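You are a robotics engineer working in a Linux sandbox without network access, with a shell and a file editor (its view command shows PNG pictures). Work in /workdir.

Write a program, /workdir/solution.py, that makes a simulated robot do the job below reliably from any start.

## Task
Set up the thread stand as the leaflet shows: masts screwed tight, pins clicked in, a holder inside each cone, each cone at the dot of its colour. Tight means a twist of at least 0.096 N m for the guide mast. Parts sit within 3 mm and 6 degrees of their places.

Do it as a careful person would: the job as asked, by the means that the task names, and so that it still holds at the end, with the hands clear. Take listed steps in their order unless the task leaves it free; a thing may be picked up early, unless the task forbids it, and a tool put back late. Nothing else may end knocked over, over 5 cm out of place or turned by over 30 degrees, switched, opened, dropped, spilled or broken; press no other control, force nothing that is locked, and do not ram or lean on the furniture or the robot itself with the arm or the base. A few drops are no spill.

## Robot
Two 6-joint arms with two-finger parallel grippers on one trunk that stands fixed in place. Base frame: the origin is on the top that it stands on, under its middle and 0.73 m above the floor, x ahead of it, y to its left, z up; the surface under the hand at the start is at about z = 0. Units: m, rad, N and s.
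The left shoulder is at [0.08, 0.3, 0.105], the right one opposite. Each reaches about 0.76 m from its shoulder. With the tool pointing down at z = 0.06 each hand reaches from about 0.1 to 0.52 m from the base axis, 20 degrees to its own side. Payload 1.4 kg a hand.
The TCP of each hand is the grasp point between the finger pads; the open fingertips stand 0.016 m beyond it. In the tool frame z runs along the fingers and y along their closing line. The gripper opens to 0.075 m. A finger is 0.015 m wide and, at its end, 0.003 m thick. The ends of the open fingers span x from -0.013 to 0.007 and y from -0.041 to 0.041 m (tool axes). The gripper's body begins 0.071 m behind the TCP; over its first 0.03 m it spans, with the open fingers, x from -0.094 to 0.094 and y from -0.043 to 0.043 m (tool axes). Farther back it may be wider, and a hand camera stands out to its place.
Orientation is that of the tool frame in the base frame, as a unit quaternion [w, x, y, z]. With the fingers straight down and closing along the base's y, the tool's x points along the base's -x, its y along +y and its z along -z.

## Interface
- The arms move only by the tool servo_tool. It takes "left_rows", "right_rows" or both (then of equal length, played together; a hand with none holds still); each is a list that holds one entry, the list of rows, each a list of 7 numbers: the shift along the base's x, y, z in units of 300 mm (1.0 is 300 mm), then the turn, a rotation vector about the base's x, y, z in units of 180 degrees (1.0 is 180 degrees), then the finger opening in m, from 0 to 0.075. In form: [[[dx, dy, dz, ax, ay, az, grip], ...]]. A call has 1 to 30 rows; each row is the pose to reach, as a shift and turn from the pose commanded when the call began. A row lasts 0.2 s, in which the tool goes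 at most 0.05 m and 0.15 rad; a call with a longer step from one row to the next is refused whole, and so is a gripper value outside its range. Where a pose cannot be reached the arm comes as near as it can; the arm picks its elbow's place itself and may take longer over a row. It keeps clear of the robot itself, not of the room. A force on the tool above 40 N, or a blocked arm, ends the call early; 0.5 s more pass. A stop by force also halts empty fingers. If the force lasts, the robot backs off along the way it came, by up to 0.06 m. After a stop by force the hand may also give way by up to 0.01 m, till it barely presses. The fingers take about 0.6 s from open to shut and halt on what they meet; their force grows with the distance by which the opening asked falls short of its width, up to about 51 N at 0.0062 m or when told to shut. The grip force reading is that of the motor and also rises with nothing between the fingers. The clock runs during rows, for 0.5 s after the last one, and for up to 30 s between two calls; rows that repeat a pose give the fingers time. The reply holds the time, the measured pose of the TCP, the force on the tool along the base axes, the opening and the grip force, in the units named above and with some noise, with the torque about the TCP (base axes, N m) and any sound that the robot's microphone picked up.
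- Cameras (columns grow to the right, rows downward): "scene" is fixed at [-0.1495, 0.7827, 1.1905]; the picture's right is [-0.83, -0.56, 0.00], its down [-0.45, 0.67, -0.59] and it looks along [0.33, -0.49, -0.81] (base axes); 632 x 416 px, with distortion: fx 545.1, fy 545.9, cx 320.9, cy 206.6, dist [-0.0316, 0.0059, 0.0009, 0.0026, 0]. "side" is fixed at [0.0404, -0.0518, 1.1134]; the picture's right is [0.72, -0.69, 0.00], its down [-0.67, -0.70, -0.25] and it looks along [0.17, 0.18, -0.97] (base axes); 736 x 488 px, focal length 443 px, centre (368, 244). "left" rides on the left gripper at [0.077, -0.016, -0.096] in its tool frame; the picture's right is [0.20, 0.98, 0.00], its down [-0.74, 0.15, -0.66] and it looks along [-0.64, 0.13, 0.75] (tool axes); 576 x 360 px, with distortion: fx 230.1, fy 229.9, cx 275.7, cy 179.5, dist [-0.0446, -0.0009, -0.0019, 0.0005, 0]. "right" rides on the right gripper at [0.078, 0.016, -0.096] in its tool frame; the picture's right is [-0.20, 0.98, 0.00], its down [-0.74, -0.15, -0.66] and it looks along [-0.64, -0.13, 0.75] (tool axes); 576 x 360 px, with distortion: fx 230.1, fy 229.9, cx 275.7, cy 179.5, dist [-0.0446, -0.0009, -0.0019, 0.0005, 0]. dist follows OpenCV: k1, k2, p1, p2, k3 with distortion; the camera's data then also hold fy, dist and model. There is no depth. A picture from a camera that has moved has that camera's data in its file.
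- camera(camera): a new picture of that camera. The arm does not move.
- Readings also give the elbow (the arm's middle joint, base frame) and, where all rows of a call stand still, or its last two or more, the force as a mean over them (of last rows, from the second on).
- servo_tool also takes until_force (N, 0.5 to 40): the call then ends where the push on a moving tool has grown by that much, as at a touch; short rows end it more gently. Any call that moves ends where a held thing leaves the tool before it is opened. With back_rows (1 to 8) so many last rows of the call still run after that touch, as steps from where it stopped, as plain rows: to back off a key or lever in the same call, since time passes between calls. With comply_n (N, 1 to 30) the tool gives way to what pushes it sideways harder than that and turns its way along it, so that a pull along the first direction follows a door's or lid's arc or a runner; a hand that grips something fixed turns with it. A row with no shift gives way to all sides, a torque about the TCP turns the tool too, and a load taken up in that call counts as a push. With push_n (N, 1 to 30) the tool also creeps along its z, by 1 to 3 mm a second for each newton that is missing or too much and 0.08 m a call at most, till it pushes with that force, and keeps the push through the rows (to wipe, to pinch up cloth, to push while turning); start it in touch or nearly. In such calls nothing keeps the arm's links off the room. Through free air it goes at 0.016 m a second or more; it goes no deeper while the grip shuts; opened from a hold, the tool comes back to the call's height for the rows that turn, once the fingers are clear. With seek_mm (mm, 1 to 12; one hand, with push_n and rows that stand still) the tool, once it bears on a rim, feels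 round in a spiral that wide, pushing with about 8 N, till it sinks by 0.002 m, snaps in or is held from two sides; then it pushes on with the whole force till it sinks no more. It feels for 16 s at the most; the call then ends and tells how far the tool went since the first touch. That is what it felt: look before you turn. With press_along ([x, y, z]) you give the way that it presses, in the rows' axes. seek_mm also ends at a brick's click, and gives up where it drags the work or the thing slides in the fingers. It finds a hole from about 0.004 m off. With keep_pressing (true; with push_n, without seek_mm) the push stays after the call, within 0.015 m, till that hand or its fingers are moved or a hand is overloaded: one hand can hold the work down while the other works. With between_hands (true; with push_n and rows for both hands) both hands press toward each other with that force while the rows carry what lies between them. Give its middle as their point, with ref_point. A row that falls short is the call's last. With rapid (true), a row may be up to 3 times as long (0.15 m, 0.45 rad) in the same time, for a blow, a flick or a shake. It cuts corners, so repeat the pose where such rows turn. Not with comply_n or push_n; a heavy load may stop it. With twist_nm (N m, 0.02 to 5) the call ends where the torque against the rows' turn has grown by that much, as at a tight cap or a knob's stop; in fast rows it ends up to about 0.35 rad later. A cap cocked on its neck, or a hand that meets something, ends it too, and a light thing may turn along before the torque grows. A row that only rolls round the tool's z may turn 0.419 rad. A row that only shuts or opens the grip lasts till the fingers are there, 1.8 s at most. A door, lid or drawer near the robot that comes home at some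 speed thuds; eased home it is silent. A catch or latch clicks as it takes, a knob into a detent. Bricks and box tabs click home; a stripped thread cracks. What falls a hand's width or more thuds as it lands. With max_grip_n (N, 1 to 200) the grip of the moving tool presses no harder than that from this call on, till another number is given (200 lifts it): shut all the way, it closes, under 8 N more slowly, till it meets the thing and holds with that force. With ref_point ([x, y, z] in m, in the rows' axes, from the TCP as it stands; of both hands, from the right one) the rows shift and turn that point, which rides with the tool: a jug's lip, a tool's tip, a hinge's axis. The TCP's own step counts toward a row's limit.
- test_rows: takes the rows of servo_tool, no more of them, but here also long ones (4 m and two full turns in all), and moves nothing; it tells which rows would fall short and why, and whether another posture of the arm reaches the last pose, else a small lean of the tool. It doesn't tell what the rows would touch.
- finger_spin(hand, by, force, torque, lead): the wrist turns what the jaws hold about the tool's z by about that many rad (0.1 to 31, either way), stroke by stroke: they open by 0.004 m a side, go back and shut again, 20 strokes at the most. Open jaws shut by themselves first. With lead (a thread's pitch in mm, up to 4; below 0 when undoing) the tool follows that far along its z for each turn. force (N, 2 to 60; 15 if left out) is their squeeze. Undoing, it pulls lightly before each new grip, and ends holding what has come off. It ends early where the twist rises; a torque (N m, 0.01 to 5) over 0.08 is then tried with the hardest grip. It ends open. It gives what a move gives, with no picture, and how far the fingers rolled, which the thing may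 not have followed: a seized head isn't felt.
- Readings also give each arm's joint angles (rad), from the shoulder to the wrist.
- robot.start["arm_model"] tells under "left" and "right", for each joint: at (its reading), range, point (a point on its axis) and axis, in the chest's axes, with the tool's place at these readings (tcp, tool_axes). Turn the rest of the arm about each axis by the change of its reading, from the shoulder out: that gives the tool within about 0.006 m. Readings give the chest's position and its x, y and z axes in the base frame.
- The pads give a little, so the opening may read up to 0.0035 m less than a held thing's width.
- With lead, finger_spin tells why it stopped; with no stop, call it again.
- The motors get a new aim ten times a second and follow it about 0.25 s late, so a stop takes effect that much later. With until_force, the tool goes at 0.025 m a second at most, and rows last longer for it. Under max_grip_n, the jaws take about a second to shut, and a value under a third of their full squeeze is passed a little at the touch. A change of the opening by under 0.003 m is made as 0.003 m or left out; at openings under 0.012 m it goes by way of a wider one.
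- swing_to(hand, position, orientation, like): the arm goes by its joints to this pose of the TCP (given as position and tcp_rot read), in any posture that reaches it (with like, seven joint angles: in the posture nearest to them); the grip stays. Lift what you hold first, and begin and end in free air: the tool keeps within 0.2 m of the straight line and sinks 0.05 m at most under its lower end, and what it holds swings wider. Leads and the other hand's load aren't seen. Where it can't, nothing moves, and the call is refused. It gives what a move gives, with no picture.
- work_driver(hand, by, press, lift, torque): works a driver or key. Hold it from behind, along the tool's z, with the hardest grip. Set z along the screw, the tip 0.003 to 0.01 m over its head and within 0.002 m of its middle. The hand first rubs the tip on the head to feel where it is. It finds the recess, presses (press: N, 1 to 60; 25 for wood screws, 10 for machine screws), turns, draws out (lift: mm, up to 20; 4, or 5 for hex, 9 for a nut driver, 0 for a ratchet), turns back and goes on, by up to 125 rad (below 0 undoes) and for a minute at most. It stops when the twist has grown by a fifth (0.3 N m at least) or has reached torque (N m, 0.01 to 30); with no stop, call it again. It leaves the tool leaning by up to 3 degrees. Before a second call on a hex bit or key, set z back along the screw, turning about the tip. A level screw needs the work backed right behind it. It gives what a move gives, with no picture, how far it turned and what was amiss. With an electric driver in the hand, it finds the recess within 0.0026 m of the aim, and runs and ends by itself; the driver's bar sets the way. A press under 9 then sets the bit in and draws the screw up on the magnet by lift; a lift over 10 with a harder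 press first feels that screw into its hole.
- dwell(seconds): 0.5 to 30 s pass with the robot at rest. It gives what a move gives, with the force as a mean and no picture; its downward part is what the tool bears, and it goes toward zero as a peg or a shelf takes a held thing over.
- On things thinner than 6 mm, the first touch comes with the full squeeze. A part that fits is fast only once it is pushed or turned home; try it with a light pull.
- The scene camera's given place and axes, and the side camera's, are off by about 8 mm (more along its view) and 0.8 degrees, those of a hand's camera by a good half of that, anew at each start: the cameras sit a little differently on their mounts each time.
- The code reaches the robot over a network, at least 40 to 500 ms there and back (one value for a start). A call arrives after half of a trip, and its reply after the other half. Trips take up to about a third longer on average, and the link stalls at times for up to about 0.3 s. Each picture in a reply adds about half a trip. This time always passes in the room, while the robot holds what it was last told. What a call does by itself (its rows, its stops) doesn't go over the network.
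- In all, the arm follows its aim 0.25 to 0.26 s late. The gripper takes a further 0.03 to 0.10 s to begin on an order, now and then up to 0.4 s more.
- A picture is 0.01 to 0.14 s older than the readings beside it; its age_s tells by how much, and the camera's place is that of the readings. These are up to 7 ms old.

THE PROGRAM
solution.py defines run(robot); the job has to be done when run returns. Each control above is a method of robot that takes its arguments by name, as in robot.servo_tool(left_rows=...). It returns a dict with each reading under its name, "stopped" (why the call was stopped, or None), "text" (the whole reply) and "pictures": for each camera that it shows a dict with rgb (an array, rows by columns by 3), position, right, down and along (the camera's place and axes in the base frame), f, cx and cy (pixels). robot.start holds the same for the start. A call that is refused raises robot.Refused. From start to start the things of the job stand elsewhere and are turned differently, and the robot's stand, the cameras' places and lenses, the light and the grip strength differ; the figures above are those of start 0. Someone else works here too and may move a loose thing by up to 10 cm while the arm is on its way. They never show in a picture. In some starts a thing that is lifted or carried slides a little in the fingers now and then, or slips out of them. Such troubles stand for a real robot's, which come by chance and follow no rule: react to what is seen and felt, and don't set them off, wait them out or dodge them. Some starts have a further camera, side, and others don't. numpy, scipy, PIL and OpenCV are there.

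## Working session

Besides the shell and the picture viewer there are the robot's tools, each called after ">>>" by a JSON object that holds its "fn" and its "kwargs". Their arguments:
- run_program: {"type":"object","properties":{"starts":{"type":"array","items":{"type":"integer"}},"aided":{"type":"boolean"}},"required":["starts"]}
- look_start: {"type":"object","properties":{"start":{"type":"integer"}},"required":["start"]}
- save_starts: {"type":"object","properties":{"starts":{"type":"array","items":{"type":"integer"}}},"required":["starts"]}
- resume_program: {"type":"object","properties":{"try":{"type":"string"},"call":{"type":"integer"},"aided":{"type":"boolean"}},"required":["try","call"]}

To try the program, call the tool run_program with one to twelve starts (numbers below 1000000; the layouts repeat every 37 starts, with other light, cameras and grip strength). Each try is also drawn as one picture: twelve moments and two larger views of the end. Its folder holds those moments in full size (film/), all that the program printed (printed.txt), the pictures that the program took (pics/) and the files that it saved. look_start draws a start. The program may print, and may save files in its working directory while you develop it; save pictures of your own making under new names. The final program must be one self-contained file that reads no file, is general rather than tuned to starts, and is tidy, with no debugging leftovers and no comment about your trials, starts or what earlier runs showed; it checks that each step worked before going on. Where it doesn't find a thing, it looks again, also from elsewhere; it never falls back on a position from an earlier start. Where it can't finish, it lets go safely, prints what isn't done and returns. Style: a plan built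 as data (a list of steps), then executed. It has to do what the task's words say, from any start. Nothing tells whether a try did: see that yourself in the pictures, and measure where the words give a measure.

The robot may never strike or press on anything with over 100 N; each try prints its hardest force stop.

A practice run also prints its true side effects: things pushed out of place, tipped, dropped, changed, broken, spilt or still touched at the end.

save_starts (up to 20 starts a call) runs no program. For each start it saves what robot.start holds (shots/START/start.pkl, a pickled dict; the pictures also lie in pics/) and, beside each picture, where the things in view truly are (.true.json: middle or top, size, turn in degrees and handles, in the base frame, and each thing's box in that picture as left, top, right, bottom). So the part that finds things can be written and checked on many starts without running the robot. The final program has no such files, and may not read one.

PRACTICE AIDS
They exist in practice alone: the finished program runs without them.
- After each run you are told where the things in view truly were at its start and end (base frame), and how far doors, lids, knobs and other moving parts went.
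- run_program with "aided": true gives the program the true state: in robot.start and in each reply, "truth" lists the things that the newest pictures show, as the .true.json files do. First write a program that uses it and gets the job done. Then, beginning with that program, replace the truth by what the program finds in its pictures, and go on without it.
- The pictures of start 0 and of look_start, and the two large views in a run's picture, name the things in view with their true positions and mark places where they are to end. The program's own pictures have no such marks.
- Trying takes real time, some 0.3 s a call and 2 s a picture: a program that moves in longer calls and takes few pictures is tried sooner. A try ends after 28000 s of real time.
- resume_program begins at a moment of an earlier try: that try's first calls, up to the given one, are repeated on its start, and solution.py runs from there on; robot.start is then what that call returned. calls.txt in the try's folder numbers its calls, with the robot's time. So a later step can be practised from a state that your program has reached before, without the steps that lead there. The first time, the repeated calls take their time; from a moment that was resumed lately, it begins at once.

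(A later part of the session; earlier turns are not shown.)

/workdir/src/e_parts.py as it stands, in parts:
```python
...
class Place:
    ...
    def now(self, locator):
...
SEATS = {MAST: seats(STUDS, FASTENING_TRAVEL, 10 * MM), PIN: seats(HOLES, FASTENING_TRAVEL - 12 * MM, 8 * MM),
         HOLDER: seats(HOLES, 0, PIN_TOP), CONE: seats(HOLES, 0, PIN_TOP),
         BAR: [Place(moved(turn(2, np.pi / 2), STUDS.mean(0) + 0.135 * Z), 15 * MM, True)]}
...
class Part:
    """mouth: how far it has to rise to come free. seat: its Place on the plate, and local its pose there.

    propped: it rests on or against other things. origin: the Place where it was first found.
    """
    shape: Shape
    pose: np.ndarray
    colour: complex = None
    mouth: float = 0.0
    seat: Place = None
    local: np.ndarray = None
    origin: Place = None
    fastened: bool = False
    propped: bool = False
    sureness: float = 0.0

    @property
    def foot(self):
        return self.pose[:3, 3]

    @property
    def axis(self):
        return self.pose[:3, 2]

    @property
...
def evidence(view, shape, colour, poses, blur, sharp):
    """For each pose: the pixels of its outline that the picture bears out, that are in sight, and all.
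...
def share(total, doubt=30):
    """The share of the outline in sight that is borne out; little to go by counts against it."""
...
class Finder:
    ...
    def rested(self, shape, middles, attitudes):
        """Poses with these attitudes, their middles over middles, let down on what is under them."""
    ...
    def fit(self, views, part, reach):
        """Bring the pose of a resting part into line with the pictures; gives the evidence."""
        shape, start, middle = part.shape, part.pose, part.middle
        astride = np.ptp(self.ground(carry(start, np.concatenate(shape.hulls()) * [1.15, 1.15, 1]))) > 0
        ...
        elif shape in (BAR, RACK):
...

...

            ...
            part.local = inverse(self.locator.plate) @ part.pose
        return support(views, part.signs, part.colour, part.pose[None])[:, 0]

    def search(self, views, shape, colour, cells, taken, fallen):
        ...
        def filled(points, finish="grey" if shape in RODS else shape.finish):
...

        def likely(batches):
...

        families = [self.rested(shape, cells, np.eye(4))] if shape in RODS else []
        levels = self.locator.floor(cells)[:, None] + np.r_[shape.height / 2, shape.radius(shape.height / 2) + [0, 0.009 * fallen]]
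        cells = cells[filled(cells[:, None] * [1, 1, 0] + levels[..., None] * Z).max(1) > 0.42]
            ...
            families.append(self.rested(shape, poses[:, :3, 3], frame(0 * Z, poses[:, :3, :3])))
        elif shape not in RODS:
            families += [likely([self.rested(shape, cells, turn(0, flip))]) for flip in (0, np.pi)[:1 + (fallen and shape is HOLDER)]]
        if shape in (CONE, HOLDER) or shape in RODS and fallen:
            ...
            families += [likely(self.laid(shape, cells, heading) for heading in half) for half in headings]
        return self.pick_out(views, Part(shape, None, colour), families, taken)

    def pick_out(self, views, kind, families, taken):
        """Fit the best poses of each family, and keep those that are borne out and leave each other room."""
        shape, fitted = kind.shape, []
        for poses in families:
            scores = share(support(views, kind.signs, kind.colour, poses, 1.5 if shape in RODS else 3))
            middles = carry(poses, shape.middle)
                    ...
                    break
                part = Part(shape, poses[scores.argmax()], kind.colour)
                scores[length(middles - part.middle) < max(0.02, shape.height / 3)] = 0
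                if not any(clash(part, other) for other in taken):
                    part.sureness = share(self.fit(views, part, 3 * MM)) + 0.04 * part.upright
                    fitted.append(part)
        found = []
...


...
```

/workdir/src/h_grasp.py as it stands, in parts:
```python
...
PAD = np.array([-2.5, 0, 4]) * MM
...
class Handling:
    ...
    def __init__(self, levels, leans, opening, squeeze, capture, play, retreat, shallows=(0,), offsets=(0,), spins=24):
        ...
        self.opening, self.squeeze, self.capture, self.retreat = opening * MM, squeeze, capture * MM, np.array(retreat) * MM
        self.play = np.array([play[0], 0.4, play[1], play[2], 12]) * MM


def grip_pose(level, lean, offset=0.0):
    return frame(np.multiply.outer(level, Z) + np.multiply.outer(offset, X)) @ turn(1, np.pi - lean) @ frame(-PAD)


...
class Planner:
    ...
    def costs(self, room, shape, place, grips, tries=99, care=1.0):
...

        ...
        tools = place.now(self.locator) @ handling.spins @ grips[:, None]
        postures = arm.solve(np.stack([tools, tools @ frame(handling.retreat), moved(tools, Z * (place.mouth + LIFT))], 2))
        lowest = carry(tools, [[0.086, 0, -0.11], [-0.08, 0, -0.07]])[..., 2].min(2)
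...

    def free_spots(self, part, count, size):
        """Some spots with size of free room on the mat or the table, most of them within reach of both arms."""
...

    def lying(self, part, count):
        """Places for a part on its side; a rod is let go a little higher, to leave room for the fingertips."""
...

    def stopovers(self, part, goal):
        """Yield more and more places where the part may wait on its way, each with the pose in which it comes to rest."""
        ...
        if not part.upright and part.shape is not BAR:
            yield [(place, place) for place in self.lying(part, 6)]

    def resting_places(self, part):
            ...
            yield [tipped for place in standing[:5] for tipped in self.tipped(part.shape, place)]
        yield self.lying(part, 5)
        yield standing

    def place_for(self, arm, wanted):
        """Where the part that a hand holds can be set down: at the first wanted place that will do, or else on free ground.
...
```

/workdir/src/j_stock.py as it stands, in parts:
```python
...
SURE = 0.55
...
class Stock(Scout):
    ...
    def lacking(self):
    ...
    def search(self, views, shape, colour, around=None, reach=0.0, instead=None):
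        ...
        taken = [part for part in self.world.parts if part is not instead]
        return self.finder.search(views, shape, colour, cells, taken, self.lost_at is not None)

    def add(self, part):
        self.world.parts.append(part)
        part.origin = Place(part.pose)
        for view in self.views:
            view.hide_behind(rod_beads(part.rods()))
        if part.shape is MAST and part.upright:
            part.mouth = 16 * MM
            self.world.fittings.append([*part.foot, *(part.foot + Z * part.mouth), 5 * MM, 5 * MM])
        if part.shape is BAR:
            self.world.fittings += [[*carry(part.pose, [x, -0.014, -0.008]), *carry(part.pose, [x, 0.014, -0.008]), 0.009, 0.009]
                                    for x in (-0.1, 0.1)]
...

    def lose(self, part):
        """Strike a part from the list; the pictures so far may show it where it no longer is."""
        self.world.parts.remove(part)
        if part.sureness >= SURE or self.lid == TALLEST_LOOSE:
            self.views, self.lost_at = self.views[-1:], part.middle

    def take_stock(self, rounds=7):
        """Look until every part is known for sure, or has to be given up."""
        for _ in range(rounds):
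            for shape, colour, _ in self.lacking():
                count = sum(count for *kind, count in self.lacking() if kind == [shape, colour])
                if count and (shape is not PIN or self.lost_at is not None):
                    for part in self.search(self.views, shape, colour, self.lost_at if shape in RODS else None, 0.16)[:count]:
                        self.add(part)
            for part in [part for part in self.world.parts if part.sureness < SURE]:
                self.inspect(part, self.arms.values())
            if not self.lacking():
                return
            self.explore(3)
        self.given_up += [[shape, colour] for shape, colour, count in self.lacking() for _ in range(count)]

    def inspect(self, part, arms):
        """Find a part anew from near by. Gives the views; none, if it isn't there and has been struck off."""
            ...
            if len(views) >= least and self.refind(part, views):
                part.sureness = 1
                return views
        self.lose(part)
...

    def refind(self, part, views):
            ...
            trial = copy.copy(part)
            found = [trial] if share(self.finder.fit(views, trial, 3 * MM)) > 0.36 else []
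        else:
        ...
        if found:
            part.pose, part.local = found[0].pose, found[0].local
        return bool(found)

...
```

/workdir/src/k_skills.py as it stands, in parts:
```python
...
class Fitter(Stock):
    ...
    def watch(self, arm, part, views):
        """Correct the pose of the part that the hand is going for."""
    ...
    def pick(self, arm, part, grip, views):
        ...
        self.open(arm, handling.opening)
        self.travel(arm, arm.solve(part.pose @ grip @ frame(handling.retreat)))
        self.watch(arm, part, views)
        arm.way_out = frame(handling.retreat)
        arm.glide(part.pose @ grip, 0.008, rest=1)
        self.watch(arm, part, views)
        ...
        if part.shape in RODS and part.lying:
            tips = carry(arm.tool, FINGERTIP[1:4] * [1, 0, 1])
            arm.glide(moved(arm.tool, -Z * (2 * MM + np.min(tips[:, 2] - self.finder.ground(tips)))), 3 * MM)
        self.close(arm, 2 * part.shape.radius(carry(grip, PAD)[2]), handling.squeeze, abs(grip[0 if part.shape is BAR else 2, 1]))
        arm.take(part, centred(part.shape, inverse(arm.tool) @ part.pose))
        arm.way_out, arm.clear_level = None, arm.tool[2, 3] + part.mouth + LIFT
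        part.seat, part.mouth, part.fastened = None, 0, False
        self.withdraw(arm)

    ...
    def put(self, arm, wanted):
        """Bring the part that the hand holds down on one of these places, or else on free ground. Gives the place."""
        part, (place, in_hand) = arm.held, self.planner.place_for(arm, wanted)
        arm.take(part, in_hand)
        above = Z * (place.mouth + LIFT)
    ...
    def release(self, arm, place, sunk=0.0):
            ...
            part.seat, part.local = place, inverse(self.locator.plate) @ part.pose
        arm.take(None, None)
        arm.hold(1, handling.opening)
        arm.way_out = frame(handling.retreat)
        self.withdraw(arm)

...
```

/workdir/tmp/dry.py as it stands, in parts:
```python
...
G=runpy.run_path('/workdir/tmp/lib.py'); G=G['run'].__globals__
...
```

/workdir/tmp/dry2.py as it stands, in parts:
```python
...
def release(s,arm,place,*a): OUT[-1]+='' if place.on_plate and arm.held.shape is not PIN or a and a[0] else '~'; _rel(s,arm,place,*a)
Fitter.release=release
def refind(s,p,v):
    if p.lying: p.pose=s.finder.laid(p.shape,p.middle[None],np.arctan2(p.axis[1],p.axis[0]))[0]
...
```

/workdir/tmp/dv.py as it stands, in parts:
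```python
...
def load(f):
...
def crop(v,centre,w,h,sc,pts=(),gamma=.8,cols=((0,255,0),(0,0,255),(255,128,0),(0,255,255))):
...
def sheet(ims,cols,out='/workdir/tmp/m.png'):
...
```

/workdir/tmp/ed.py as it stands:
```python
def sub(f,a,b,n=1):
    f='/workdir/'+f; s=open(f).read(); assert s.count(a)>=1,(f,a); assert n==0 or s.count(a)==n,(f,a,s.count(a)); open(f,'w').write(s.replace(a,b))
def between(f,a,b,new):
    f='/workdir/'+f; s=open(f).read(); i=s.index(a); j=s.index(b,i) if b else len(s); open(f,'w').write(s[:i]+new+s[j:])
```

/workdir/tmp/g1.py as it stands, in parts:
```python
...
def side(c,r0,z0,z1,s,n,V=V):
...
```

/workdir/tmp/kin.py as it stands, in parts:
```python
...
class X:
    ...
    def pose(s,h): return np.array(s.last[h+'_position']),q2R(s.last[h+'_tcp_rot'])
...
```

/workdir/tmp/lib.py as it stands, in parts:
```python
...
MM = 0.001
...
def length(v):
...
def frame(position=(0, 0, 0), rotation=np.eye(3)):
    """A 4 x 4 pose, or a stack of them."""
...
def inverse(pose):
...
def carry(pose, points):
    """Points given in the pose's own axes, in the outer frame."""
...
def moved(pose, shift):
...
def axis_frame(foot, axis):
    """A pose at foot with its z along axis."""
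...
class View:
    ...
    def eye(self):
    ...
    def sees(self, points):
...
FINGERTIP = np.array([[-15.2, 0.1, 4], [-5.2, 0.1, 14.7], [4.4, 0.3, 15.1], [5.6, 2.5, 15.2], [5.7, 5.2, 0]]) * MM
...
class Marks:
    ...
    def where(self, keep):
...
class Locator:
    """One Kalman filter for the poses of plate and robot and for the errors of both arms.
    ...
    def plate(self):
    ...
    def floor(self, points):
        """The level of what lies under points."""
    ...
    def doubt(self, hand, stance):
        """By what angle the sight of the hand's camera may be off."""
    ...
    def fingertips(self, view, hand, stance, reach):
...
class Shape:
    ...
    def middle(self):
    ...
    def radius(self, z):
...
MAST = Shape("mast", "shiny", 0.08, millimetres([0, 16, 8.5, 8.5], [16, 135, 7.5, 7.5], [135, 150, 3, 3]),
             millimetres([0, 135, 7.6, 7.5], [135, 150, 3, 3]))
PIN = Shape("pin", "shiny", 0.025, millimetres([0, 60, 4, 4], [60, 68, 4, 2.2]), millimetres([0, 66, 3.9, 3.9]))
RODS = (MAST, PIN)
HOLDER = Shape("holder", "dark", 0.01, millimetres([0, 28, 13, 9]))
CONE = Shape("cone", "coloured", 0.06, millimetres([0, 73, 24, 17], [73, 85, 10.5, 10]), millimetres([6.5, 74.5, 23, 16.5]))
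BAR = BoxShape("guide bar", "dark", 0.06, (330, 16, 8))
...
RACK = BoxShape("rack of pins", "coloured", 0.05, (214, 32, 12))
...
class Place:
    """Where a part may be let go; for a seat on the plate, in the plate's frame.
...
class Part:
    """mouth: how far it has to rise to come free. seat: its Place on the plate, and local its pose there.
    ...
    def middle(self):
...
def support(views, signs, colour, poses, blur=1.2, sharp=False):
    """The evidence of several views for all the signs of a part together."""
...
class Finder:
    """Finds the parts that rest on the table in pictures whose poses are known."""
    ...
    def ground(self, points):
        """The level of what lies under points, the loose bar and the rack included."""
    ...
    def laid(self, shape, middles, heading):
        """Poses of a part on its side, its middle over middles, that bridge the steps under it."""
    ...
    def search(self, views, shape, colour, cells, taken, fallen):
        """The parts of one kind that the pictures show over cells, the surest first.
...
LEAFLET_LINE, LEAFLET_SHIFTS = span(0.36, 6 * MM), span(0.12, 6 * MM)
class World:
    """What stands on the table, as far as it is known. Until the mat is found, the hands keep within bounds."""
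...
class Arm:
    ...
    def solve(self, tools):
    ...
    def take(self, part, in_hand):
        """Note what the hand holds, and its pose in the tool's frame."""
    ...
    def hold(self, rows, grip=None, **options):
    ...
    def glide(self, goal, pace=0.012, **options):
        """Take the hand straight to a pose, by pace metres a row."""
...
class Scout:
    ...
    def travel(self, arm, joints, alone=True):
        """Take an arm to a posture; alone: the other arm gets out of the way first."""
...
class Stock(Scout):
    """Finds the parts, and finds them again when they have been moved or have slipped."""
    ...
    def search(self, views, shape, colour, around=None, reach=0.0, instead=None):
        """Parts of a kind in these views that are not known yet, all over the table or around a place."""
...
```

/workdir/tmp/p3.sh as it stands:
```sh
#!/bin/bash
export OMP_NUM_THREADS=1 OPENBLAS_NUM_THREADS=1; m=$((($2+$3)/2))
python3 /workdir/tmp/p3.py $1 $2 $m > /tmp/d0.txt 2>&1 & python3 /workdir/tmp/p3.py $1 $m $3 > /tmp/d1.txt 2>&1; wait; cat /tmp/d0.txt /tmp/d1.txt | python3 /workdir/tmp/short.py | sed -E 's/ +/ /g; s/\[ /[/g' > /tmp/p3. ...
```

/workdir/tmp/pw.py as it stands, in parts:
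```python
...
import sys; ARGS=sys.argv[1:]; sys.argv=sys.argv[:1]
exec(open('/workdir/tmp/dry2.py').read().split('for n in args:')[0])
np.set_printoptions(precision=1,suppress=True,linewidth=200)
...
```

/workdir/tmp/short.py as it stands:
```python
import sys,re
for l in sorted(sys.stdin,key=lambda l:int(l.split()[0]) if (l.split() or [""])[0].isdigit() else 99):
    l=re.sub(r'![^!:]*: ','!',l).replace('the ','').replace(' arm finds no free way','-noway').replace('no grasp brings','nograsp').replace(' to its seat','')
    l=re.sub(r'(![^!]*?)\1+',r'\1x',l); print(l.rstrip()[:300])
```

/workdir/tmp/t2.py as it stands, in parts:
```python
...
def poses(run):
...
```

```bash
cd /workdir/tmp; cat > /tmp/p.py <<'E'
from ed import *
between('src/h_grasp.py',"    def lying(self, part, count):","    def stopovers(",'''    def lying(self, part, count, lift):
        """Places for a part on its side, let go from lift higher up to leave room for the fingertips."""
        spots = self.free_spots(part, count, part.shape.height / 2)
        return [Place(moved(pose, Z * lift)) for heading in np.arange(8) * np.pi / 4 for pose in self.finder.laid(part.shape, spots, heading)]

''')
sub('src/h_grasp.py',"for place in self.lying(part, 6)]","for place in self.lying(part, 6, 0)]")
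sub('src/h_grasp.py',"        yield self.lying(part, 5)\n","        yield self.lying(part, 5, 3 * MM)\n        yield self.lying(part, 10, 8 * MM)\n")
sub('src/k_skills.py',"""        part, (place, in_hand) = arm.held, self.planner.place_for(arm, wanted)
""","""        part, (place, in_hand) = arm.held, self.planner.place_for(arm, wanted)
""")
sub('src/h_grasp.py',"""            yield [(place, place) for place in self.lying(part, 6, 0)]
""","""            yield [(Place(moved(place.pose, Z * 3 * MM * (part.shape in RODS))), place) for place in self.lying(part, 6, 0)]
""")
E
PYTHONPATH=. python3 /tmp/p.py; cd ..; ./build.sh tmp/dev.py; cd tmp; time ./p3.sh holder 0 40
```

```text
39
0 OK L31 r3 at[-20 -111 11] ax[-8 -6 -1] cpu29 hr-99s32~ hr92~ hr66~ Hr0
1 OK L17 r2 at[0 -46 11] ax[9 -5 -1] cpu13 hr111s-53~ hr66~ Hl0
2 OK L30 r1 at[18 -244 -7] ax[3 10 -1] cpu19 hr120~ hr58
3 OK L30 r0 at[14 -92 11] ax[-10 1 -1] cpu5 hr-102s-4~ hr58
4 OK L26 r4 at[-110 206 -7] ax[-8 6 -1] cpu29 hr92~ hr66~ Hr0
5 OK L24 r4 at[46 -268 -7] ax[-10 1 -1] cpu8 hr-55~ Hr-10
6 OK L16 r2 at[47 -244 -7] ax[9 -5 -1] cpu26 hr92~ hr-55~ Hr20
7 OK L34 r3 at[-15 100 11] ax[-9 -4 -1] cpu22 hr111s-53~ hr92~ hr66~ Hr0
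8 OK L26 r1 at[36 -56 11] ax[10 -1 -1] cpu13 hl-66~ Hl0
9 OK L15 r4 at[-157 -189 -16] ax[9 -3 -1] cpu21 hr92~ hr58
10 OK L28 r4 at[-6 -174 11] ax[-7 7 -1] cpu24 hr-120~ hr58
11 OK L4 r0 at[58 -73 11] ax[9 5 -1] cpu28 hr106~ hr66~ Hr0
12 OK L22 r1 at[14 93 11] ax[0 -10 -1] cpu12 hr-69s-27~ hr-55~ Hr0
13 FAIL L33 r4 at[22 -134 11] ax[-4 -9 -1] cpu1 !no grasp reaches holder x!no grasp reaches holder
14 OK L5 r4 at[-34 -373 -7] ax[6 -8 -1] cpu11 hr66~ Hl0
15 OK L34 r3 at[-51 122 11] ax[4 -9 -1] cpu27 hr106~ hr66~ Hr0
16 OK L19 r2 at[29 19 11] ax[2 -10 -1] cpu13 hl-87s-18~ hl-66~ Hl0
17 OK L27 r4 at[4 -397 -7] ax[-10 1 -1] cpu23 hr-92~ hr58
18 OK L33 r1 at[26 86 11] ax[-3 -9 -1] cpu12 hr-72s-4~ hr-55~ Hl0
19 OK L21 r2 at[-102 53 -7] ax[1 10 -1] cpu10 hr-55~ Hr0
20 OK L33 r1 at[-232 -263 -16] ax[-3 9 -1] cpu1 Hr30
21 OK L11 r3 at[-66 -70 7] ax[-7 1 -7] cpu30 hl127s-4~ hl106~ hr-55~ Hr0
22 OK L28 r1 at[-186 -208 -16] ax[9 -3 -1] cpu30 hl106~ hl66~ Hl0
23 OK L1 r3 at[42 -188 5] ax[7 4 6] cpu1 hr58
24 OK L14 r1 at[-5 -242 -7] ax[9 3 -1] cpu23 hr92~ hr66~ Hr0
25 OK L18 r0 at[-185 -291 -16] ax[8 6 -1] cpu1 Hl-10
26 OK L31 r2 at[63 -184 9] ax[6 3 -8] cpu27 hr134~ hr66~ Hr0
27 OK L0 r3 at[56 -288 -7] ax[10 1 -1] cpu24 hr92~ hr66~ Hr0
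28 OK L24 r4 at[-20 -154 11] ax[10 -1 -1] cpu3 hr68s54~ Hr-10
29 OK L34 r0 at[-95 48 -7] ax[0 10 -1] cpu9 hr-55~ Hr0
30 OK L3 r1 at[48 -211 -7] ax[10 0 -1] cpu22 hr92~ hr66~ Hr0
31 OK L20 r4 at[-40 285 -7] ax[-9 -5 -1] cpu28 hr92~ hr66~ Hr0
32 OK L32 r0 at[6 22 11] ax[9 5 -1] cpu28 hl78~ hl66~ Hl-10
33 OK L32 r2 at[27 -88 11] ax[5 -8 -1] cpu5 hr-94s24~ hl58
34 OK L2 r0 at[-163 -200 -16] ax[8 6 -1] cpu16 hl-66~ Hl-10
35 OK L3 r1 at[16 -83 11] ax[8 5 -1] cpu25 hr92~ hr66~ Hr0
36 OK L14 r0 at[9 -115 11] ax[-8 -6 -1] cpu2 hr58
37 OK L5 r3 at[-52 -87 11] ax[8 5 -1] cpu12 hl-55~ Hl0
38 OK L9 r2 at[141 -207 -7] ax[-9 4 -1] cpu31 hl-78~ hl-55~ Hl0
39 OK L36 r2 at[-42 -191 3] ax[3 8 5] cpu11 hr-55~ Hr0
real	5m47.179s
user	11m11.723s
sys	0m0.983s
```

```bash
cd /workdir/tmp; time ./p3.sh cone 0 30;  time ./p3.sh mast 0 16
```

```text
30
0 OK L31 r3 at[-2 183 20] ax[8 5 -1] cpu4 cl66
1 OK L17 r2 at[150 202 2] ax[10 3 -1] cpu13 cl106~ cl66
2 OK L30 r1 at[48 295 2] ax[-10 1 -1] cpu3 cl-54~ Cr26
3 OK L30 r0 at[62 450 2] ax[-10 1 -1] cpu4 cl-54~ Cr0
4 OK L26 r4 at[-144 -262 2] ax[-8 6 -1] cpu6 cl78~ Cl10
5 OK L24 r4 at[-69 127 20] ax[2 -10 -1] cpu1 cr-54
6 OK L16 r2 at[186 283 2] ax[9 -5 -1] cpu11 cl106~ cl66
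7 OK L34 r3 at[44 -35 20] ax[-8 -6 -1] cpu8 cl-78~ Cl26
8 OK L26 r1 at[27 -254 2] ax[5 9 -1] cpu6 cl-66 !left-noway~ Cl18
9 OK L15 r4 at[-113 423 0] ax[10 -3 1] cpu1 cl58
10 OK L28 r4 at[-103 374 2] ax[1 -10 -1] cpu2 cl66
11 OK L4 r0 at[136 66 16] ax[8 4 -5] cpu13 cr134~ cr66
12 OK L22 r1 at[64 319 2] ax[7 7 -1] cpu1 cl66
13 OK L33 r4 at[-93 524 -7] ax[8 5 -1] cpu6 cl78~ Cl0
14 OK L5 r4 at[-22 173 20] ax[9 5 -1] cpu1 cl66
15 OK L34 r3 at[77 -248 2] ax[4 9 -1] cpu3 cl66
16 OK L19 r2 at[7 94 20] ax[-9 4 -1] cpu5 cl-75s13~ cl-66~ Cl10
17 OK L27 r4 at[-85 283 2] ax[-10 1 -1] cpu7 cl-78~ Cl0
18 OK L33 r1 at[25 -39 20] ax[-2 -10 -1] cpu14 cl120~ cr-54
19 OK L21 r2 at[-241 -262 2] ax[-9 -4 -1] cpu13 cl106~ cl66
20 OK L33 r1 at[14 374 2] ax[2 -10 -1] cpu12 cl-92~ cl66
21 OK L11 r3 at[-61 264 2] ax[8 6 -1] cpu2 cl58
22 OK L28 r1 at[100 204 2] ax[-8 5 -1] cpu13 cl-106~ cl-54
23 OK L1 r3 at[7 242 2] ax[9 4 -1] cpu6 cl78~ Cl18
24 OK L14 r1 at[-20 174 20] ax[10 -2 -1] cpu13 cl120s12~ cl106~ cl58
25 OK L18 r0 at[153 359 2] ax[8 6 -1] cpu14 cl106~ cl66
26 OK L31 r2 at[268 290 -7] ax[-3 -10 -1] cpu7 cl-78~ Cl18
27 OK L0 r3 at[-51 195 13] ax[10 -3 2] cpu8 cl94s-25~ cl78~ Cl10
28 OK L24 r4 at[-111 201 2] ax[-3 -9 -1] cpu1 cr-54
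29 OK L34 r0 at[72 88 12] ax[8 -1 -6] cpu17 cr120~ cr66~ Cr10
0
0 FAIL L31 r1 at[171 94 -10] ax[-5 -9 0] cpu13 ml-92~ ml66 !mast does not find its seat~ ml66 !mast does not find its seat !mast does not find its seat~
1 FAIL L17 r1 at[54 104 8] ax[9 -5 0] cpu5 ml78 !mast does not find its seat~ !mast is no longer where it was !no mast for this seat is found
2 FAIL L30 r0 at[49 -138 8] ax[9 -5 0] cpu10 mr92~ mr66 !mast does not find its seat~ mr66 !mast does not find its seat !mast does not find its seat~
3 FAIL L30 r0 at[53 -137 8] ax[2 -10 0] cpu3 mr-66 !mast does not find its seat~ mr66 !mast does not find its seat !mast does not find its seat~
4 FAIL L26 r1 at[74 -224 -13] ax[-3 -9 1] cpu23 ml102s-35~ ml-81s-9~ ml98s4~ ml-97s3~ !mast is no longer where it was !no mast for this seat is found !no mast for this se
5 FAIL L24 r1 at[160 89 -10] ax[0 -10 0] cpu12 mr-66~ mr66 !mast does not find its seat~ mr66 !mast does not find its seat !mast does not find its seat~
6 FAIL L16 r1 at[33 188 6] ax[-3 -9 2] cpu4 ml78 !mast does not find its seat~ ml66 !mast does not find its seat !mast does not find its seat~
7 FAIL L34 r1 at[39 -118 8] ax[-9 -4 0] cpu9 ml78 !mast does not find its seat~ !mast is no longer where it was !no mast for this seat is found
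8 FAIL L26 r0 at[90 162 -4] ax[10 -1 -3] cpu8 ml120 !mast cannot be set down as it is held x!mast cannot be set down as it is held~
9 FAIL L15 r1 at[27 -180 8] ax[10 0 0] cpu2 mr96s-9 !mast cannot be set down as it is held x!mast cannot be set down as it is held~
10 FAIL L28 r1 at[133 93 4] ax[1 -10 -2] cpu8 ml120 !mast cannot be set down as it is held x!mast cannot be set down as it is held~
11 FAIL L4 r0 at[201 -140 -10] ax[-1 -10 0] cpu7 mr-92~ mr66 !mast does not find its seat~ mr66 !mast does not find its seat !mast does not find its seat~
12 FAIL L22 r0 at[68 -125 -10] ax[0 -10 0] cpu1 !no grasp reaches mast xMr26 !mast does not find its seat~
13 FAIL L33 r1 at[76 152 1] ax[-4 -9 1] cpu3 ml66 !mast does not find its seat~ Ml42 !mast does not find its seat !mast does not find its seat~
14 FAIL L5 r1 at[102 106 -1] ax[-2 -10 -2] cpu6 ml106 !mast cannot be set down as it is held x!mast cannot be set down as it is held~
15 FAIL L34 r1 at[67 -100 6] ax[-6 7 2] cpu4 ml78 !mast does not find its seat~ !mast is no longer where it was !no mast for this seat is found
real	2m16.249s
user	3m35.590s
sys	0m1.886s

real	1m20.307s
user	1m58.131s
sys	0m1.325s
```

```bash
cd /workdir/tmp; cat > /tmp/p.py <<'E'
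from ed import *
sub('tmp/dry2.py',"Fitter.release=release\n","Fitter.release=release; G['BEARING']=.002\n")
E
PYTHONPATH=. python3 /tmp/p.py; time ./p3.sh mast 0 20
```

```text
8
0 FAIL L31 r1 at[171 94 -10] ax[-5 -9 0] cpu13 ml-92~ ml66 [l0/18] !left-noway [l0/18] x!left-noway
1 FAIL L17 r1 at[54 104 8] ax[9 -5 0] cpu3 ml78 [l0/18] !left-noway [l0/18] x!left-noway
2 OK L30 r0 at[49 -138 8] ax[9 -5 0] cpu9 mr92~ mr66 [r0/18]
3 OK L30 r0 at[53 -137 8] ax[2 -10 0] cpu3 mr-66 [r0/18]
4 FAIL L26 r1 at[74 -224 -13] ax[-3 -9 1] cpu9 ml102s-35~ ml77s-7~ !mast is no longer where it was !no mast for this seat is found !no mast for this seat is found
5 OK L24 r1 at[160 89 -10] ax[0 -10 0] cpu10 mr-66~ mr66 [l6/18]
6 FAIL L16 r1 at[33 188 6] ax[-3 -9 2] cpu3 ml78 [l0/18] !left-noway [l0/18] x!left-noway
7 FAIL L34 r1 at[39 -118 8] ax[-9 -4 0] cpu9 ml78 [l0/18] !left-noway [l0/18] x!left-noway
8 FAIL L26 r0 at[90 162 -4] ax[10 -1 -3] cpu8 ml120 !mast cannot be set down as it is held x!mast cannot be set down as it is held~
9 FAIL L15 r1 at[27 -180 8] ax[10 0 0] cpu2 mr96s-9 !mast cannot be set down as it is held x!mast cannot be set down as it is held~
10 FAIL L28 r1 at[133 93 4] ax[1 -10 -2] cpu9 ml120 !mast cannot be set down as it is held x!mast cannot be set down as it is held~
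11 FAIL L4 r0 at[201 -140 -10] ax[-1 -10 0] cpu8 mr-92~ mr66 [r0/18] !right-noway [r0/18] x!right-noway
12 OK L22 r0 at[68 -125 -10] ax[0 -10 0] cpu2 !no grasp reaches mast xMr26 [r0/18]
13 OK L33 r1 at[76 152 1] ax[-4 -9 1] cpu2 ml66 [l0/18]
14 FAIL L5 r1 at[102 106 -1] ax[-2 -10 -2] cpu8 ml106 !mast cannot be set down as it is held x!mast cannot be set down as it is held~
15 FAIL L34 r1 at[67 -100 6] ax[-6 7 2] cpu3 ml78 [l0/18] !left-noway [l0/18] x!left-noway
16 OK L19 r1 at[61 -163 5] ax[5 9 -3] cpu8 ml-66 [r0/18]
17 FAIL L27 r1 at[55 118 8] ax[8 6 0] cpu3 ml78 [l0/18] !left-noway [l0/18] x!left-noway
18 OK L33 r0 at[35 -119 8] ax[9 -3 0] cpu10 ml106~ ml66 [r0/18]
19 OK L21 r0 at[-105 91 -10] ax[1 10 0] cpu3 mr-66 [r0/18]
real	1m8.859s
user	2m3.132s
sys	0m1.167s
```

```bash
cd /workdir/tmp; cat > /tmp/p.py <<'E'
from ed import *
f='src/h_grasp.py'
sub(f,"""        self.play = np.array([play[0], 0.4, play[1], play[2], 12]) * MM
""","""        self.play = np.array([play[0], 0.4, play[1], play[2], 12]) * MM

    def way_out(self, grips):
        \"\"\"The hand's move out of each grip: its retreat, or straight back if it comes from the part's side.\"\"\"
        return frame(np.where(grips[..., 2, 2:3] > -0.5, -Z * max(length(self.retreat), 0.038), self.retreat))
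""")
sub(f,"tools @ frame(handling.retreat), moved(","tools @ handling.way_out(grips[:, None]), moved(")
f='src/k_skills.py'
sub(f,"""        self.travel(arm, arm.solve(part.pose @ grip @ frame(handling.retreat)))
        self.watch(arm, part, views)
        arm.way_out = frame(handling.retreat)
""","""        self.travel(arm, arm.solve(part.pose @ grip @ handling.way_out(grip)))
        self.watch(arm, part, views)
        arm.way_out = handling.way_out(grip)
""")
sub(f,"""            tips = carry(arm.tool, FINGERTIP[1:4] * [1, 0, 1])
            arm.glide(moved(arm.tool, -Z * (2 * MM + np.min(tips[:, 2] - self.finder.ground(tips)))), 3 * MM)
""","""            under = carry(part.pose, carry(grip, PAD) * Z)[2] - part.shape.radius(0) - 2 * MM
            arm.glide(moved(arm.tool, Z * min(under - carry(arm.tool, FINGERTIP[1:4] * [1, 0, 1])[:, 2].min(), 0)), 3 * MM)
""")
sub(f,"""        arm.take(None, None)
        arm.hold(1, handling.opening)
        arm.way_out = frame(handling.retreat)
""","""        arm.way_out = handling.way_out(inverse(arm.in_hand))
        arm.take(None, None)
        arm.hold(1, handling.opening)
""")
E
PYTHONPATH=. python3 /tmp/p.py; cd ..; ./build.sh tmp/dev.py; cd tmp; time ./p3.sh mast 0 20 "FAIL|!"; ./p3.sh pin 0 40 "FAIL|!"
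```

```text
19
4 FAIL L26 r1 at[74 -224 -13] ax[-3 -9 1] cpu88 ml102s-35~ ml77s-7~ ml79s2~ ml91s2~ ml79s-1~ !mast gets no nearer ml-102s-7~ ml-88s-1~ ml-98s6~ ml-81s2~ ml-100s2~ !mast g
12 OK L22 r0 at[68 -125 -10] ax[0 -10 0] cpu2 !no grasp reaches mast xMr26 [r0/18]
39
13 OK L33 r4 at[22 -134 4] ax[-4 -9 0] cpu3 !no grasp reaches pin pr-88s16~ pr66
31 FAIL L20 r4 at[-147 247 -9] ax[-1 10 -2] cpu1 !no grasp reaches pin x!no grasp reaches pin
real	2m13.479s
user	3m3.702s
sys	0m1.532s
```

```bash
cd /workdir/tmp; sed -n 344,372p ../runs/032_start62/log.txt | cut -c1-150; cat > s1.py <<'E'
# offline search: s1.py RUN first last kind x y
from dv import *
import resource
run,a,b,kind=sys.argv[1],int(sys.argv[2]),int(sys.argv[3]),sys.argv[4]; SH={s.name:s for s in(MAST,PIN,HOLDER,CONE,BAR,RACK)}; S=SH[kind]
V=[load(glob.glob(f'/workdir/runs/{run}*/v{i:03d}.pkl')[0]) for i in range(a,b+1)]; v=V[0]
lo=Locator(None); lo.mat=v.mat; lo.state[:3]=[*v.plate[:2,3],np.arctan2(v.plate[1,0],v.plate[0,0])]
s=Stock.__new__(Stock); s.locator=lo; w=s.world=World.__new__(World); w.locator=lo; w.arms={}; w.fittings=[]; w.mat_known=True; w.leaflet_votes=0*LEAFLET_LINE
w.parts=[Part(SH[n],p,c,mouth=.01,sureness=1) for n,p,c in v.parts]; s.finder=Finder(w,np.random.default_rng(0)); s.lost_at=np.array([float(sys.argv[5]),float(sys.argv[6]),0])/1000
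col=None if S is not CONE else v.dots[int(sys.argv[7])]
t=time.time(); F=s.search(V,S,col,s.lost_at,.16); print('t',time.time()-t,'mem',resource.getrusage(0).ru_maxrss//1024)
for p in F[:6]: print(p.middle*1000,p.axis*100,'%.2f'%p.sureness)
ims=[]
for p in F[:3]:
    U=sorted(V,key=lambda u:length(u.eye-p.middle)-u.sees(p.middle[None])[0])[:4]
    ims+=[crop(u,p.middle,100,80,3,[carry(p.pose,np.outer([0,S.height],Z)),carry(p.pose,[0*Z])]) for u in U]+[ims0*0 for ims0 in [np.zeros((9,9,3),np.uint8)]*(4-len(U))]
if ims: sheet(ims,4)
E
```

```text
    close -> w 6.7 of 8.0 (0.0s)
    pick -> foot[-4.3  0.  52.5] ax[   2.1   -0.  -100. ] w6.7 (0.5s)
  [386 t942] put right
    ! r 954.5 stopped in row 15 (right hand): the held thing left the tool; the commanded pose is now the measured one ['heard: thud', 'stopped in row
!!! click a pin in (5 of 5): the pin has slipped out of the fingers
  [388 t954] lose pin[324.7  66.5 100.1] ax[ -7. -36.  93.] s0.55
  v53 r t960 eye [ 227 -108  256] doubt 2>1.8 plate 127/150 mat 100/164 
  v54 r t966 eye [126 137 211] doubt 2>1.6 plate 196/226 mat 160/206 
  v55 l t983 eye [365 303 281] doubt 2>2.1 plate 162/195 mat 108/137 
  [398 t983] add pin[351.9  -4.4  27. ] ax[  0.   0. 100.] s0.59
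    first_leg -> left lean 66 at [ 0.  0. 50.] to [284.9  14.6  19. ] goal (0.2s)
  [398 t983] inspect pin[351.9  -4.4  27. ] ax[  0.   0. 100.] s0.59
  v56 l t987 eye [386 131 203] doubt 2>2.0 plate 121/155 mat 84/175 
  v57 l t996 eye [207  18 219] doubt 2>1.6 plate 154/200 mat 99/194 
    refind -> True pin[366.    8.6   9. ] ax[  0.   0. 100.] s0.59 (0.1s)
    inspect -> 2 pin[366.    8.6   9. ] ax[  0.   0. 100.] s1.00 (0.5s)
    first_leg -> left lean 0 at [ 0.  0. 50.] to [284.9  14.4  19. ] goal (0.2s)
  [403 t996] pick left pin[366.    8.6   9. ] ax[  0.   0. 100.] s1.00
  v58 l t1001 eye [343 -70 204] doubt 2>1.7 plate 159/180 mat 122/145 
    watch -> pin[359.5   9.6  27. ] ax[  0.   0. 100.] s1.00 (0.2s)
  v59 l t1004 eye [336 -73 174] doubt 2>1.6 plate 142/160 mat 120/129 
    watch -> pin[359.7   9.4  27. ] ax[  0.   0. 100.] s1.00 (0.2s)
    settle -> 1.0 (0.0s)
!!! click a pin in (5 of 5): the fingers did not close on the part
    first_leg -> left lean 54 at [ 4.   7.  55.9] to [284.7  14.3  19. ] goal (0.2s)
  [411 t1010] inspect pin[359.7   9.4  27. ] ax[  0.   0. 100.] s1.00
  v60 l t1015 eye [270 -16 233] doubt 1>1.7 plate 31/35 mat 193/242 
  v61 l t1019 eye [354 165 199] doubt 2>2.0 plate 21/24 mat 136/209 
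    refind -> True pin[351.7   7.3  27. ] ax[  0.   0. 100.] s1.00 (0.1s)
```

```bash
cd /workdir/tmp; python3 s1.py 032_start62 53 55 pin 325 66; cp m.png m1.png; python3 s1.py 032_start62 53 57 pin 325 66
```

```text
t 3.3381853103637695 mem 135
[329.3  35.   31. ] [-59.  -80.8   0. ] 0.64
[365.2 149.5  61. ] [  0.   0. 100.] 0.53
[361.6  41.7  61. ] [  0.   0. 100.] 0.50
[400.4  46.6  43. ] [  0.   0. 100.] 0.44
[370.9  84.7  13. ] [ 3.8 99.9  0. ] 0.43
[351.8   3.7  61. ] [  0.   0. 100.] 0.41
t 4.234081745147705 mem 147
[329.5  34.9  31. ] [-59.4 -80.4   0. ] 0.69
[434.8 217.3  16.8] [  -0.1 -100.    -2.2] 0.61
[342.3  -6.1  61. ] [  0.   0. 100.] 0.47
[424.6 216.   13. ] [ -3.1 100.    0. ] 0.43
[359.1   9.5  61. ] [  0.   0. 100.] 0.43
[364.8 149.7  61. ] [  0.   0. 100.] 0.42
```

View /workdir/tmp/m.png

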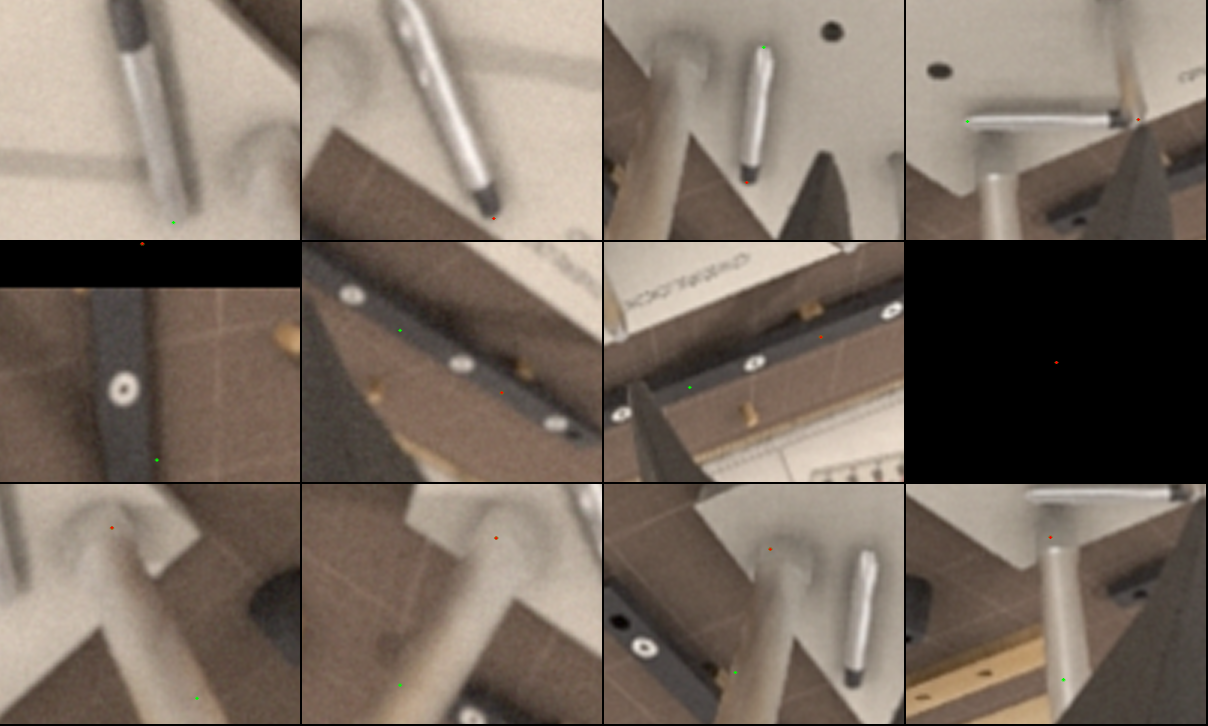

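```bash
cd /workdir/tmp; cat >> s1.py <<'E'
for p in F[:6]: print([np.round(support(V,(g,),col,p.pose[None])[:2,0]) for g in p.signs], [np.round(support([u],p.signs,col,p.pose[None])[:2,0]).astype(int).tolist() for u in V])
E
python3 s1.py 032_start62 53 57 pin 325 66 | tail -6;  python3 s1.py 032_start62 53 55 pin 325 66 | tail -6
```

```text
[array([354., 462.]), array([ 63., 108.])] [[99, 128], [58, 91], [0, 0], [123, 172], [136, 179]]
[array([180., 242.]), array([12., 41.])] [[0, 0], [81, 108], [61, 81], [0, 0], [50, 94]]
[array([210., 408.]), array([ 1., 55.])] [[25, 125], [46, 55], [19, 40], [75, 149], [45, 93]]
[array([144., 250.]), array([10., 75.])] [[0, 0], [81, 117], [12, 111], [0, 0], [62, 98]]
[array([204., 405.]), array([ 15., 128.])] [[17, 45], [14, 65], [58, 101], [55, 171], [75, 152]]
[array([ 96., 184.]), array([13., 72.])] [[0, 0], [0, 15], [75, 101], [0, 0], [34, 141]]
[array([141., 184.]), array([19., 34.])] [[104, 128], [56, 91], [0, 0]]
[array([63., 74.]), array([ 8., 42.])] [[0, 0], [0, 15], [71, 101]]
[array([105., 162.]), array([-2., 34.])] [[63, 116], [0, 0], [40, 79]]
[array([60., 97.]), array([ 0., 23.])] [[29, 35], [0, 0], [30, 84]]
[array([104., 199.]), array([ 8., 33.])] [[43, 90], [44, 77], [25, 65]]
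[array([ 91., 162.]), array([-3., 45.])] [[16, 44], [31, 87], [41, 76]]
```

```bash
cd /workdir/tmp; cat > /tmp/p.py <<'E'
from ed import *
f='src/e_parts.py'
sub(f,"""    propped: it rests on or against other things. origin: the Place where it was first found.
""","""    propped: it rests on or against other things. origin: the Place where it was first found.
    sureness: how well the pictures bear it out at present; trusted: they have done so beyond doubt.
""")
sub(f,"""    sureness: float = 0.0
""","""    sureness: float = 0.0
    trusted: bool = False
""")
sub(f,'''"""Bring the pose of a resting part into line with the pictures; gives the evidence."""''','''"""Bring the pose of a resting part into line with the pictures; gives how well they bear it out."""''')
sub(f,"""        return support(views, part.signs, part.colour, part.pose[None])[:, 0]
""","""        shares = [share(support(views, (sign,), part.colour, part.pose[None]), doubt) for sign, doubt in zip(part.signs, (30, 8))]
        return np.prod(np.maximum(shares, 0)) ** (1 / len(shares))
""")
sub(f,"""        families = [self.rested(shape, cells, np.eye(4))] if shape in RODS else []
""","""        families, propped = [self.rested(shape, cells, np.eye(4))] if shape is MAST else [], []
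        if fallen and shape in (CONE, HOLDER):
            levels = self.locator.floor(cells)[:, None] + shape.radius(0) + np.arange(6, 60, 9) * MM
            middles = (cells[:, None] * [1, 1, 0] + levels[..., None] * Z).reshape(-1, 3)
            middles = np.repeat(middles[np.argsort(-filled(middles))[:400]], 25, 0)
            propped = likely([axis_frame(middles, self.chance.normal(size=middles.shape)) @ frame(-shape.middle)])
""")
sub(f,"""        elif shape not in RODS:
            families +=""","""        elif shape is not MAST:
            families +=""")
sub(f,"""        return self.pick_out(views, Part(shape, None, colour), families, taken)

    def pick_out(self, views, kind, families, taken):""","""        return self.pick_out(views, Part(shape, None, colour), families, propped, taken)

    def pick_out(self, views, kind, families, propped, taken):""")
sub(f,"""        for poses in families:
            scores""","""        for poses in families + [propped] * bool(len(propped)):
            scores""")
sub(f,"""                part = Part(shape, poses[scores.argmax()], kind.colour)
""","""                part = Part(shape, poses[scores.argmax()], kind.colour, propped=poses is propped)
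""")
sub(f,"""                    part.sureness = share(self.fit(views, part, 3 * MM)) + 0.04 * part.upright
""","""                    part.sureness = self.fit(views, part, 3 * MM) + (-0.1 if part.propped else 0.04 * part.upright)
""")
f='src/j_stock.py'
sub(f,"""    def add(self, part):
        self.world.parts.append(part)
        part.origin = Place(part.pose)
""",'''    def on_seats(self, shape, colour):
        """Parts of a kind that have dropped right into a seat."""
        parts = [Part(shape, seat.now(self.locator), colour, seat.mouth, seat, seat.pose)
                 for seat in SEATS.get(shape, ()) if all(part.seat is not seat for part in self.world.parts)]
        for part in parts:
            part.sureness = self.finder.fit(self.views, part, 3 * MM)
        return [part for part in parts if part.sureness > 0.45]

    def add(self, part):
        self.world.parts.append(part)
        part.origin, part.trusted = Place(part.pose), part.sureness >= SURE and self.lost_at is None
''')
sub(f,"if part.shape is MAST and part.upright:","if part.shape is MAST and part.upright and not part.seat:")
sub(f,"        if part.shape is BAR:\n            self.world.fittings","        if part.shape is BAR and self.lost_at is None:\n            self.world.fittings")
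between(f,"    def lose(self","            if not self.lacking():",'''    def lose(self, part):
        """Strike a part from the list. If it had been there, the pictures so far show it where it no longer is."""
        self.world.parts.remove(part)
        if part.trusted:
            self.views, self.lost_at = [], part.middle

    def take_stock(self, rounds=7):
        """Look until every part is known for sure, or has to be given up."""
        for wider in range(rounds):
            for shape, colour, _ in self.lacking():
                count = sum(count for *kind, count in self.lacking() if kind == [shape, colour])
                if count and self.views and (shape is not PIN or self.lost_at is not None):
                    found = self.search(self.views, shape, colour, self.lost_at if shape in RODS else None, 0.14 + 0.05 * wider)
                    found += self.on_seats(shape, colour) if self.lost_at is not None else []
                    for part in sorted(found, key=lambda part: -part.sureness)[:count]:
                        self.add(part)
            for part in [part for part in self.world.parts if not part.trusted or not part.sureness]:
                self.inspect(part, self.arms.values())
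''')
sub(f,"""                part.sureness = 1
""","""                part.sureness, part.trusted = 1, True
""")
sub(f,"if share(self.finder.fit(views, trial, 3 * MM)) > 0.36","if self.finder.fit(views, trial, 3 * MM) > 0.36")
sub(f,"""            part.pose, part.local = found[0].pose, found[0].local
""","""            part.pose, part.local, part.propped = found[0].pose, found[0].local, found[0].propped
""")
sub(f,"""        return self.finder.search(views, shape, colour, cells, taken, self.lost_at is not None)""","""        return self.finder.search(views, shape, colour, cells, taken, self.lost_at is not None)""")
sub('src/k_skills.py',"        part.seat, part.mouth, part.fastened = None, 0, False\n","        part.seat, part.mouth, part.fastened, part.propped = None, 0, False, False\n")
E
PYTHONPATH=. python3 /tmp/p.py; cd ..; ./build.sh tmp/dev.py; cd tmp; sed -i '$d' s1.py; python3 s1.py 032_start62 53 57 pin 325 66;  python3 s1.py 032_start62 53 55 pin 325 66; sed -n 555,575p ../runs/032_start73/log.txt | cut -c1-130
```

```text
t 3.1219542026519775 mem 143
[329.5  34.9  31. ] [-59.3 -80.5   0. ] 0.62
[436.1 219.6  16.1] [ -6.9 -99.8   1.6] 0.47
t 2.4755661487579346 mem 132
[329.3  35.   31. ] [-58.9 -80.8   0. ] 0.54
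      peck foot [  -3.2 -143.5    7.3] aim [ -13.2 -131.3    2.4] F [4.6, -3.1, 7.5]
      peck foot [  -3.4 -141.2    8.9] aim [ -15.4 -129.8    3.3] F [4.6, 0.1, 10.2]
    ! r 1289.0 stopped in row 7 (right hand): the held thing left the tool; the commanded pose is now the measured one ['stopped i
      peck foot [  -3.9 -141.5   16. ] aim [ -15.4 -129.8    4.9] F [0.5, 0.3, 2.3]
!!! put a holder on its pin (5 of 5): the holder has slipped out of the fingers
  [570 t1289] lose holder[298.5 -79.4  43. ] ax[ -6.   2. 100.] s1.00
  [573 t1293] add holder[231.2 100.9  27. ] ax[  0.   0. 100.] s0.35
  [573 t1293] inspect holder[231.2 100.9  27. ] ax[  0.   0. 100.] s0.35
  v84 r t1296 eye [314  10 208] doubt 1>1.3 plate 156/196 mat 92/93 
    refind -> False holder[231.2 100.9  27. ] ax[  0.   0. 100.] s0.00 (0.0s)
  v85 r t1304 eye [ 95 116 193] doubt 1>1.3 plate 134/202 mat 124/168 
    refind -> False holder[231.2 100.9  27. ] ax[  0.   0. 100.] s0.00 (0.0s)
  v86 r t1308 eye [228 180 250] doubt 1>1.6 plate 125/166 mat 185/210 
    refind -> False holder[231.2 100.9  27. ] ax[  0.   0. 100.] s0.00 (0.0s)
  [580 t1308] lose holder[231.2 100.9  27. ] ax[  0.   0. 100.] s0.00
    inspect -> 0 holder[231.2 100.9  27. ] ax[  0.   0. 100.] s0.00 (0.6s)
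  v87 r t1313 eye [117 -22 234] doubt 1>1.3 plate 162/220 mat 109/129 
  v88 r t1319 eye [358  52 233] doubt 1>1.6 plate 115/157 mat 73/84 
  v89 l t1334 eye [148 298 250] doubt 2>1.5 plate 67/111 mat 274/301 
  [588 t1334] add holder[301.7 -78.6  27. ] ax[  0.   0. 100.] s0.46
  [588 t1334] inspect holder[301.7 -78.6  27. ] ax[  0.   0. 100.] s0.46
```

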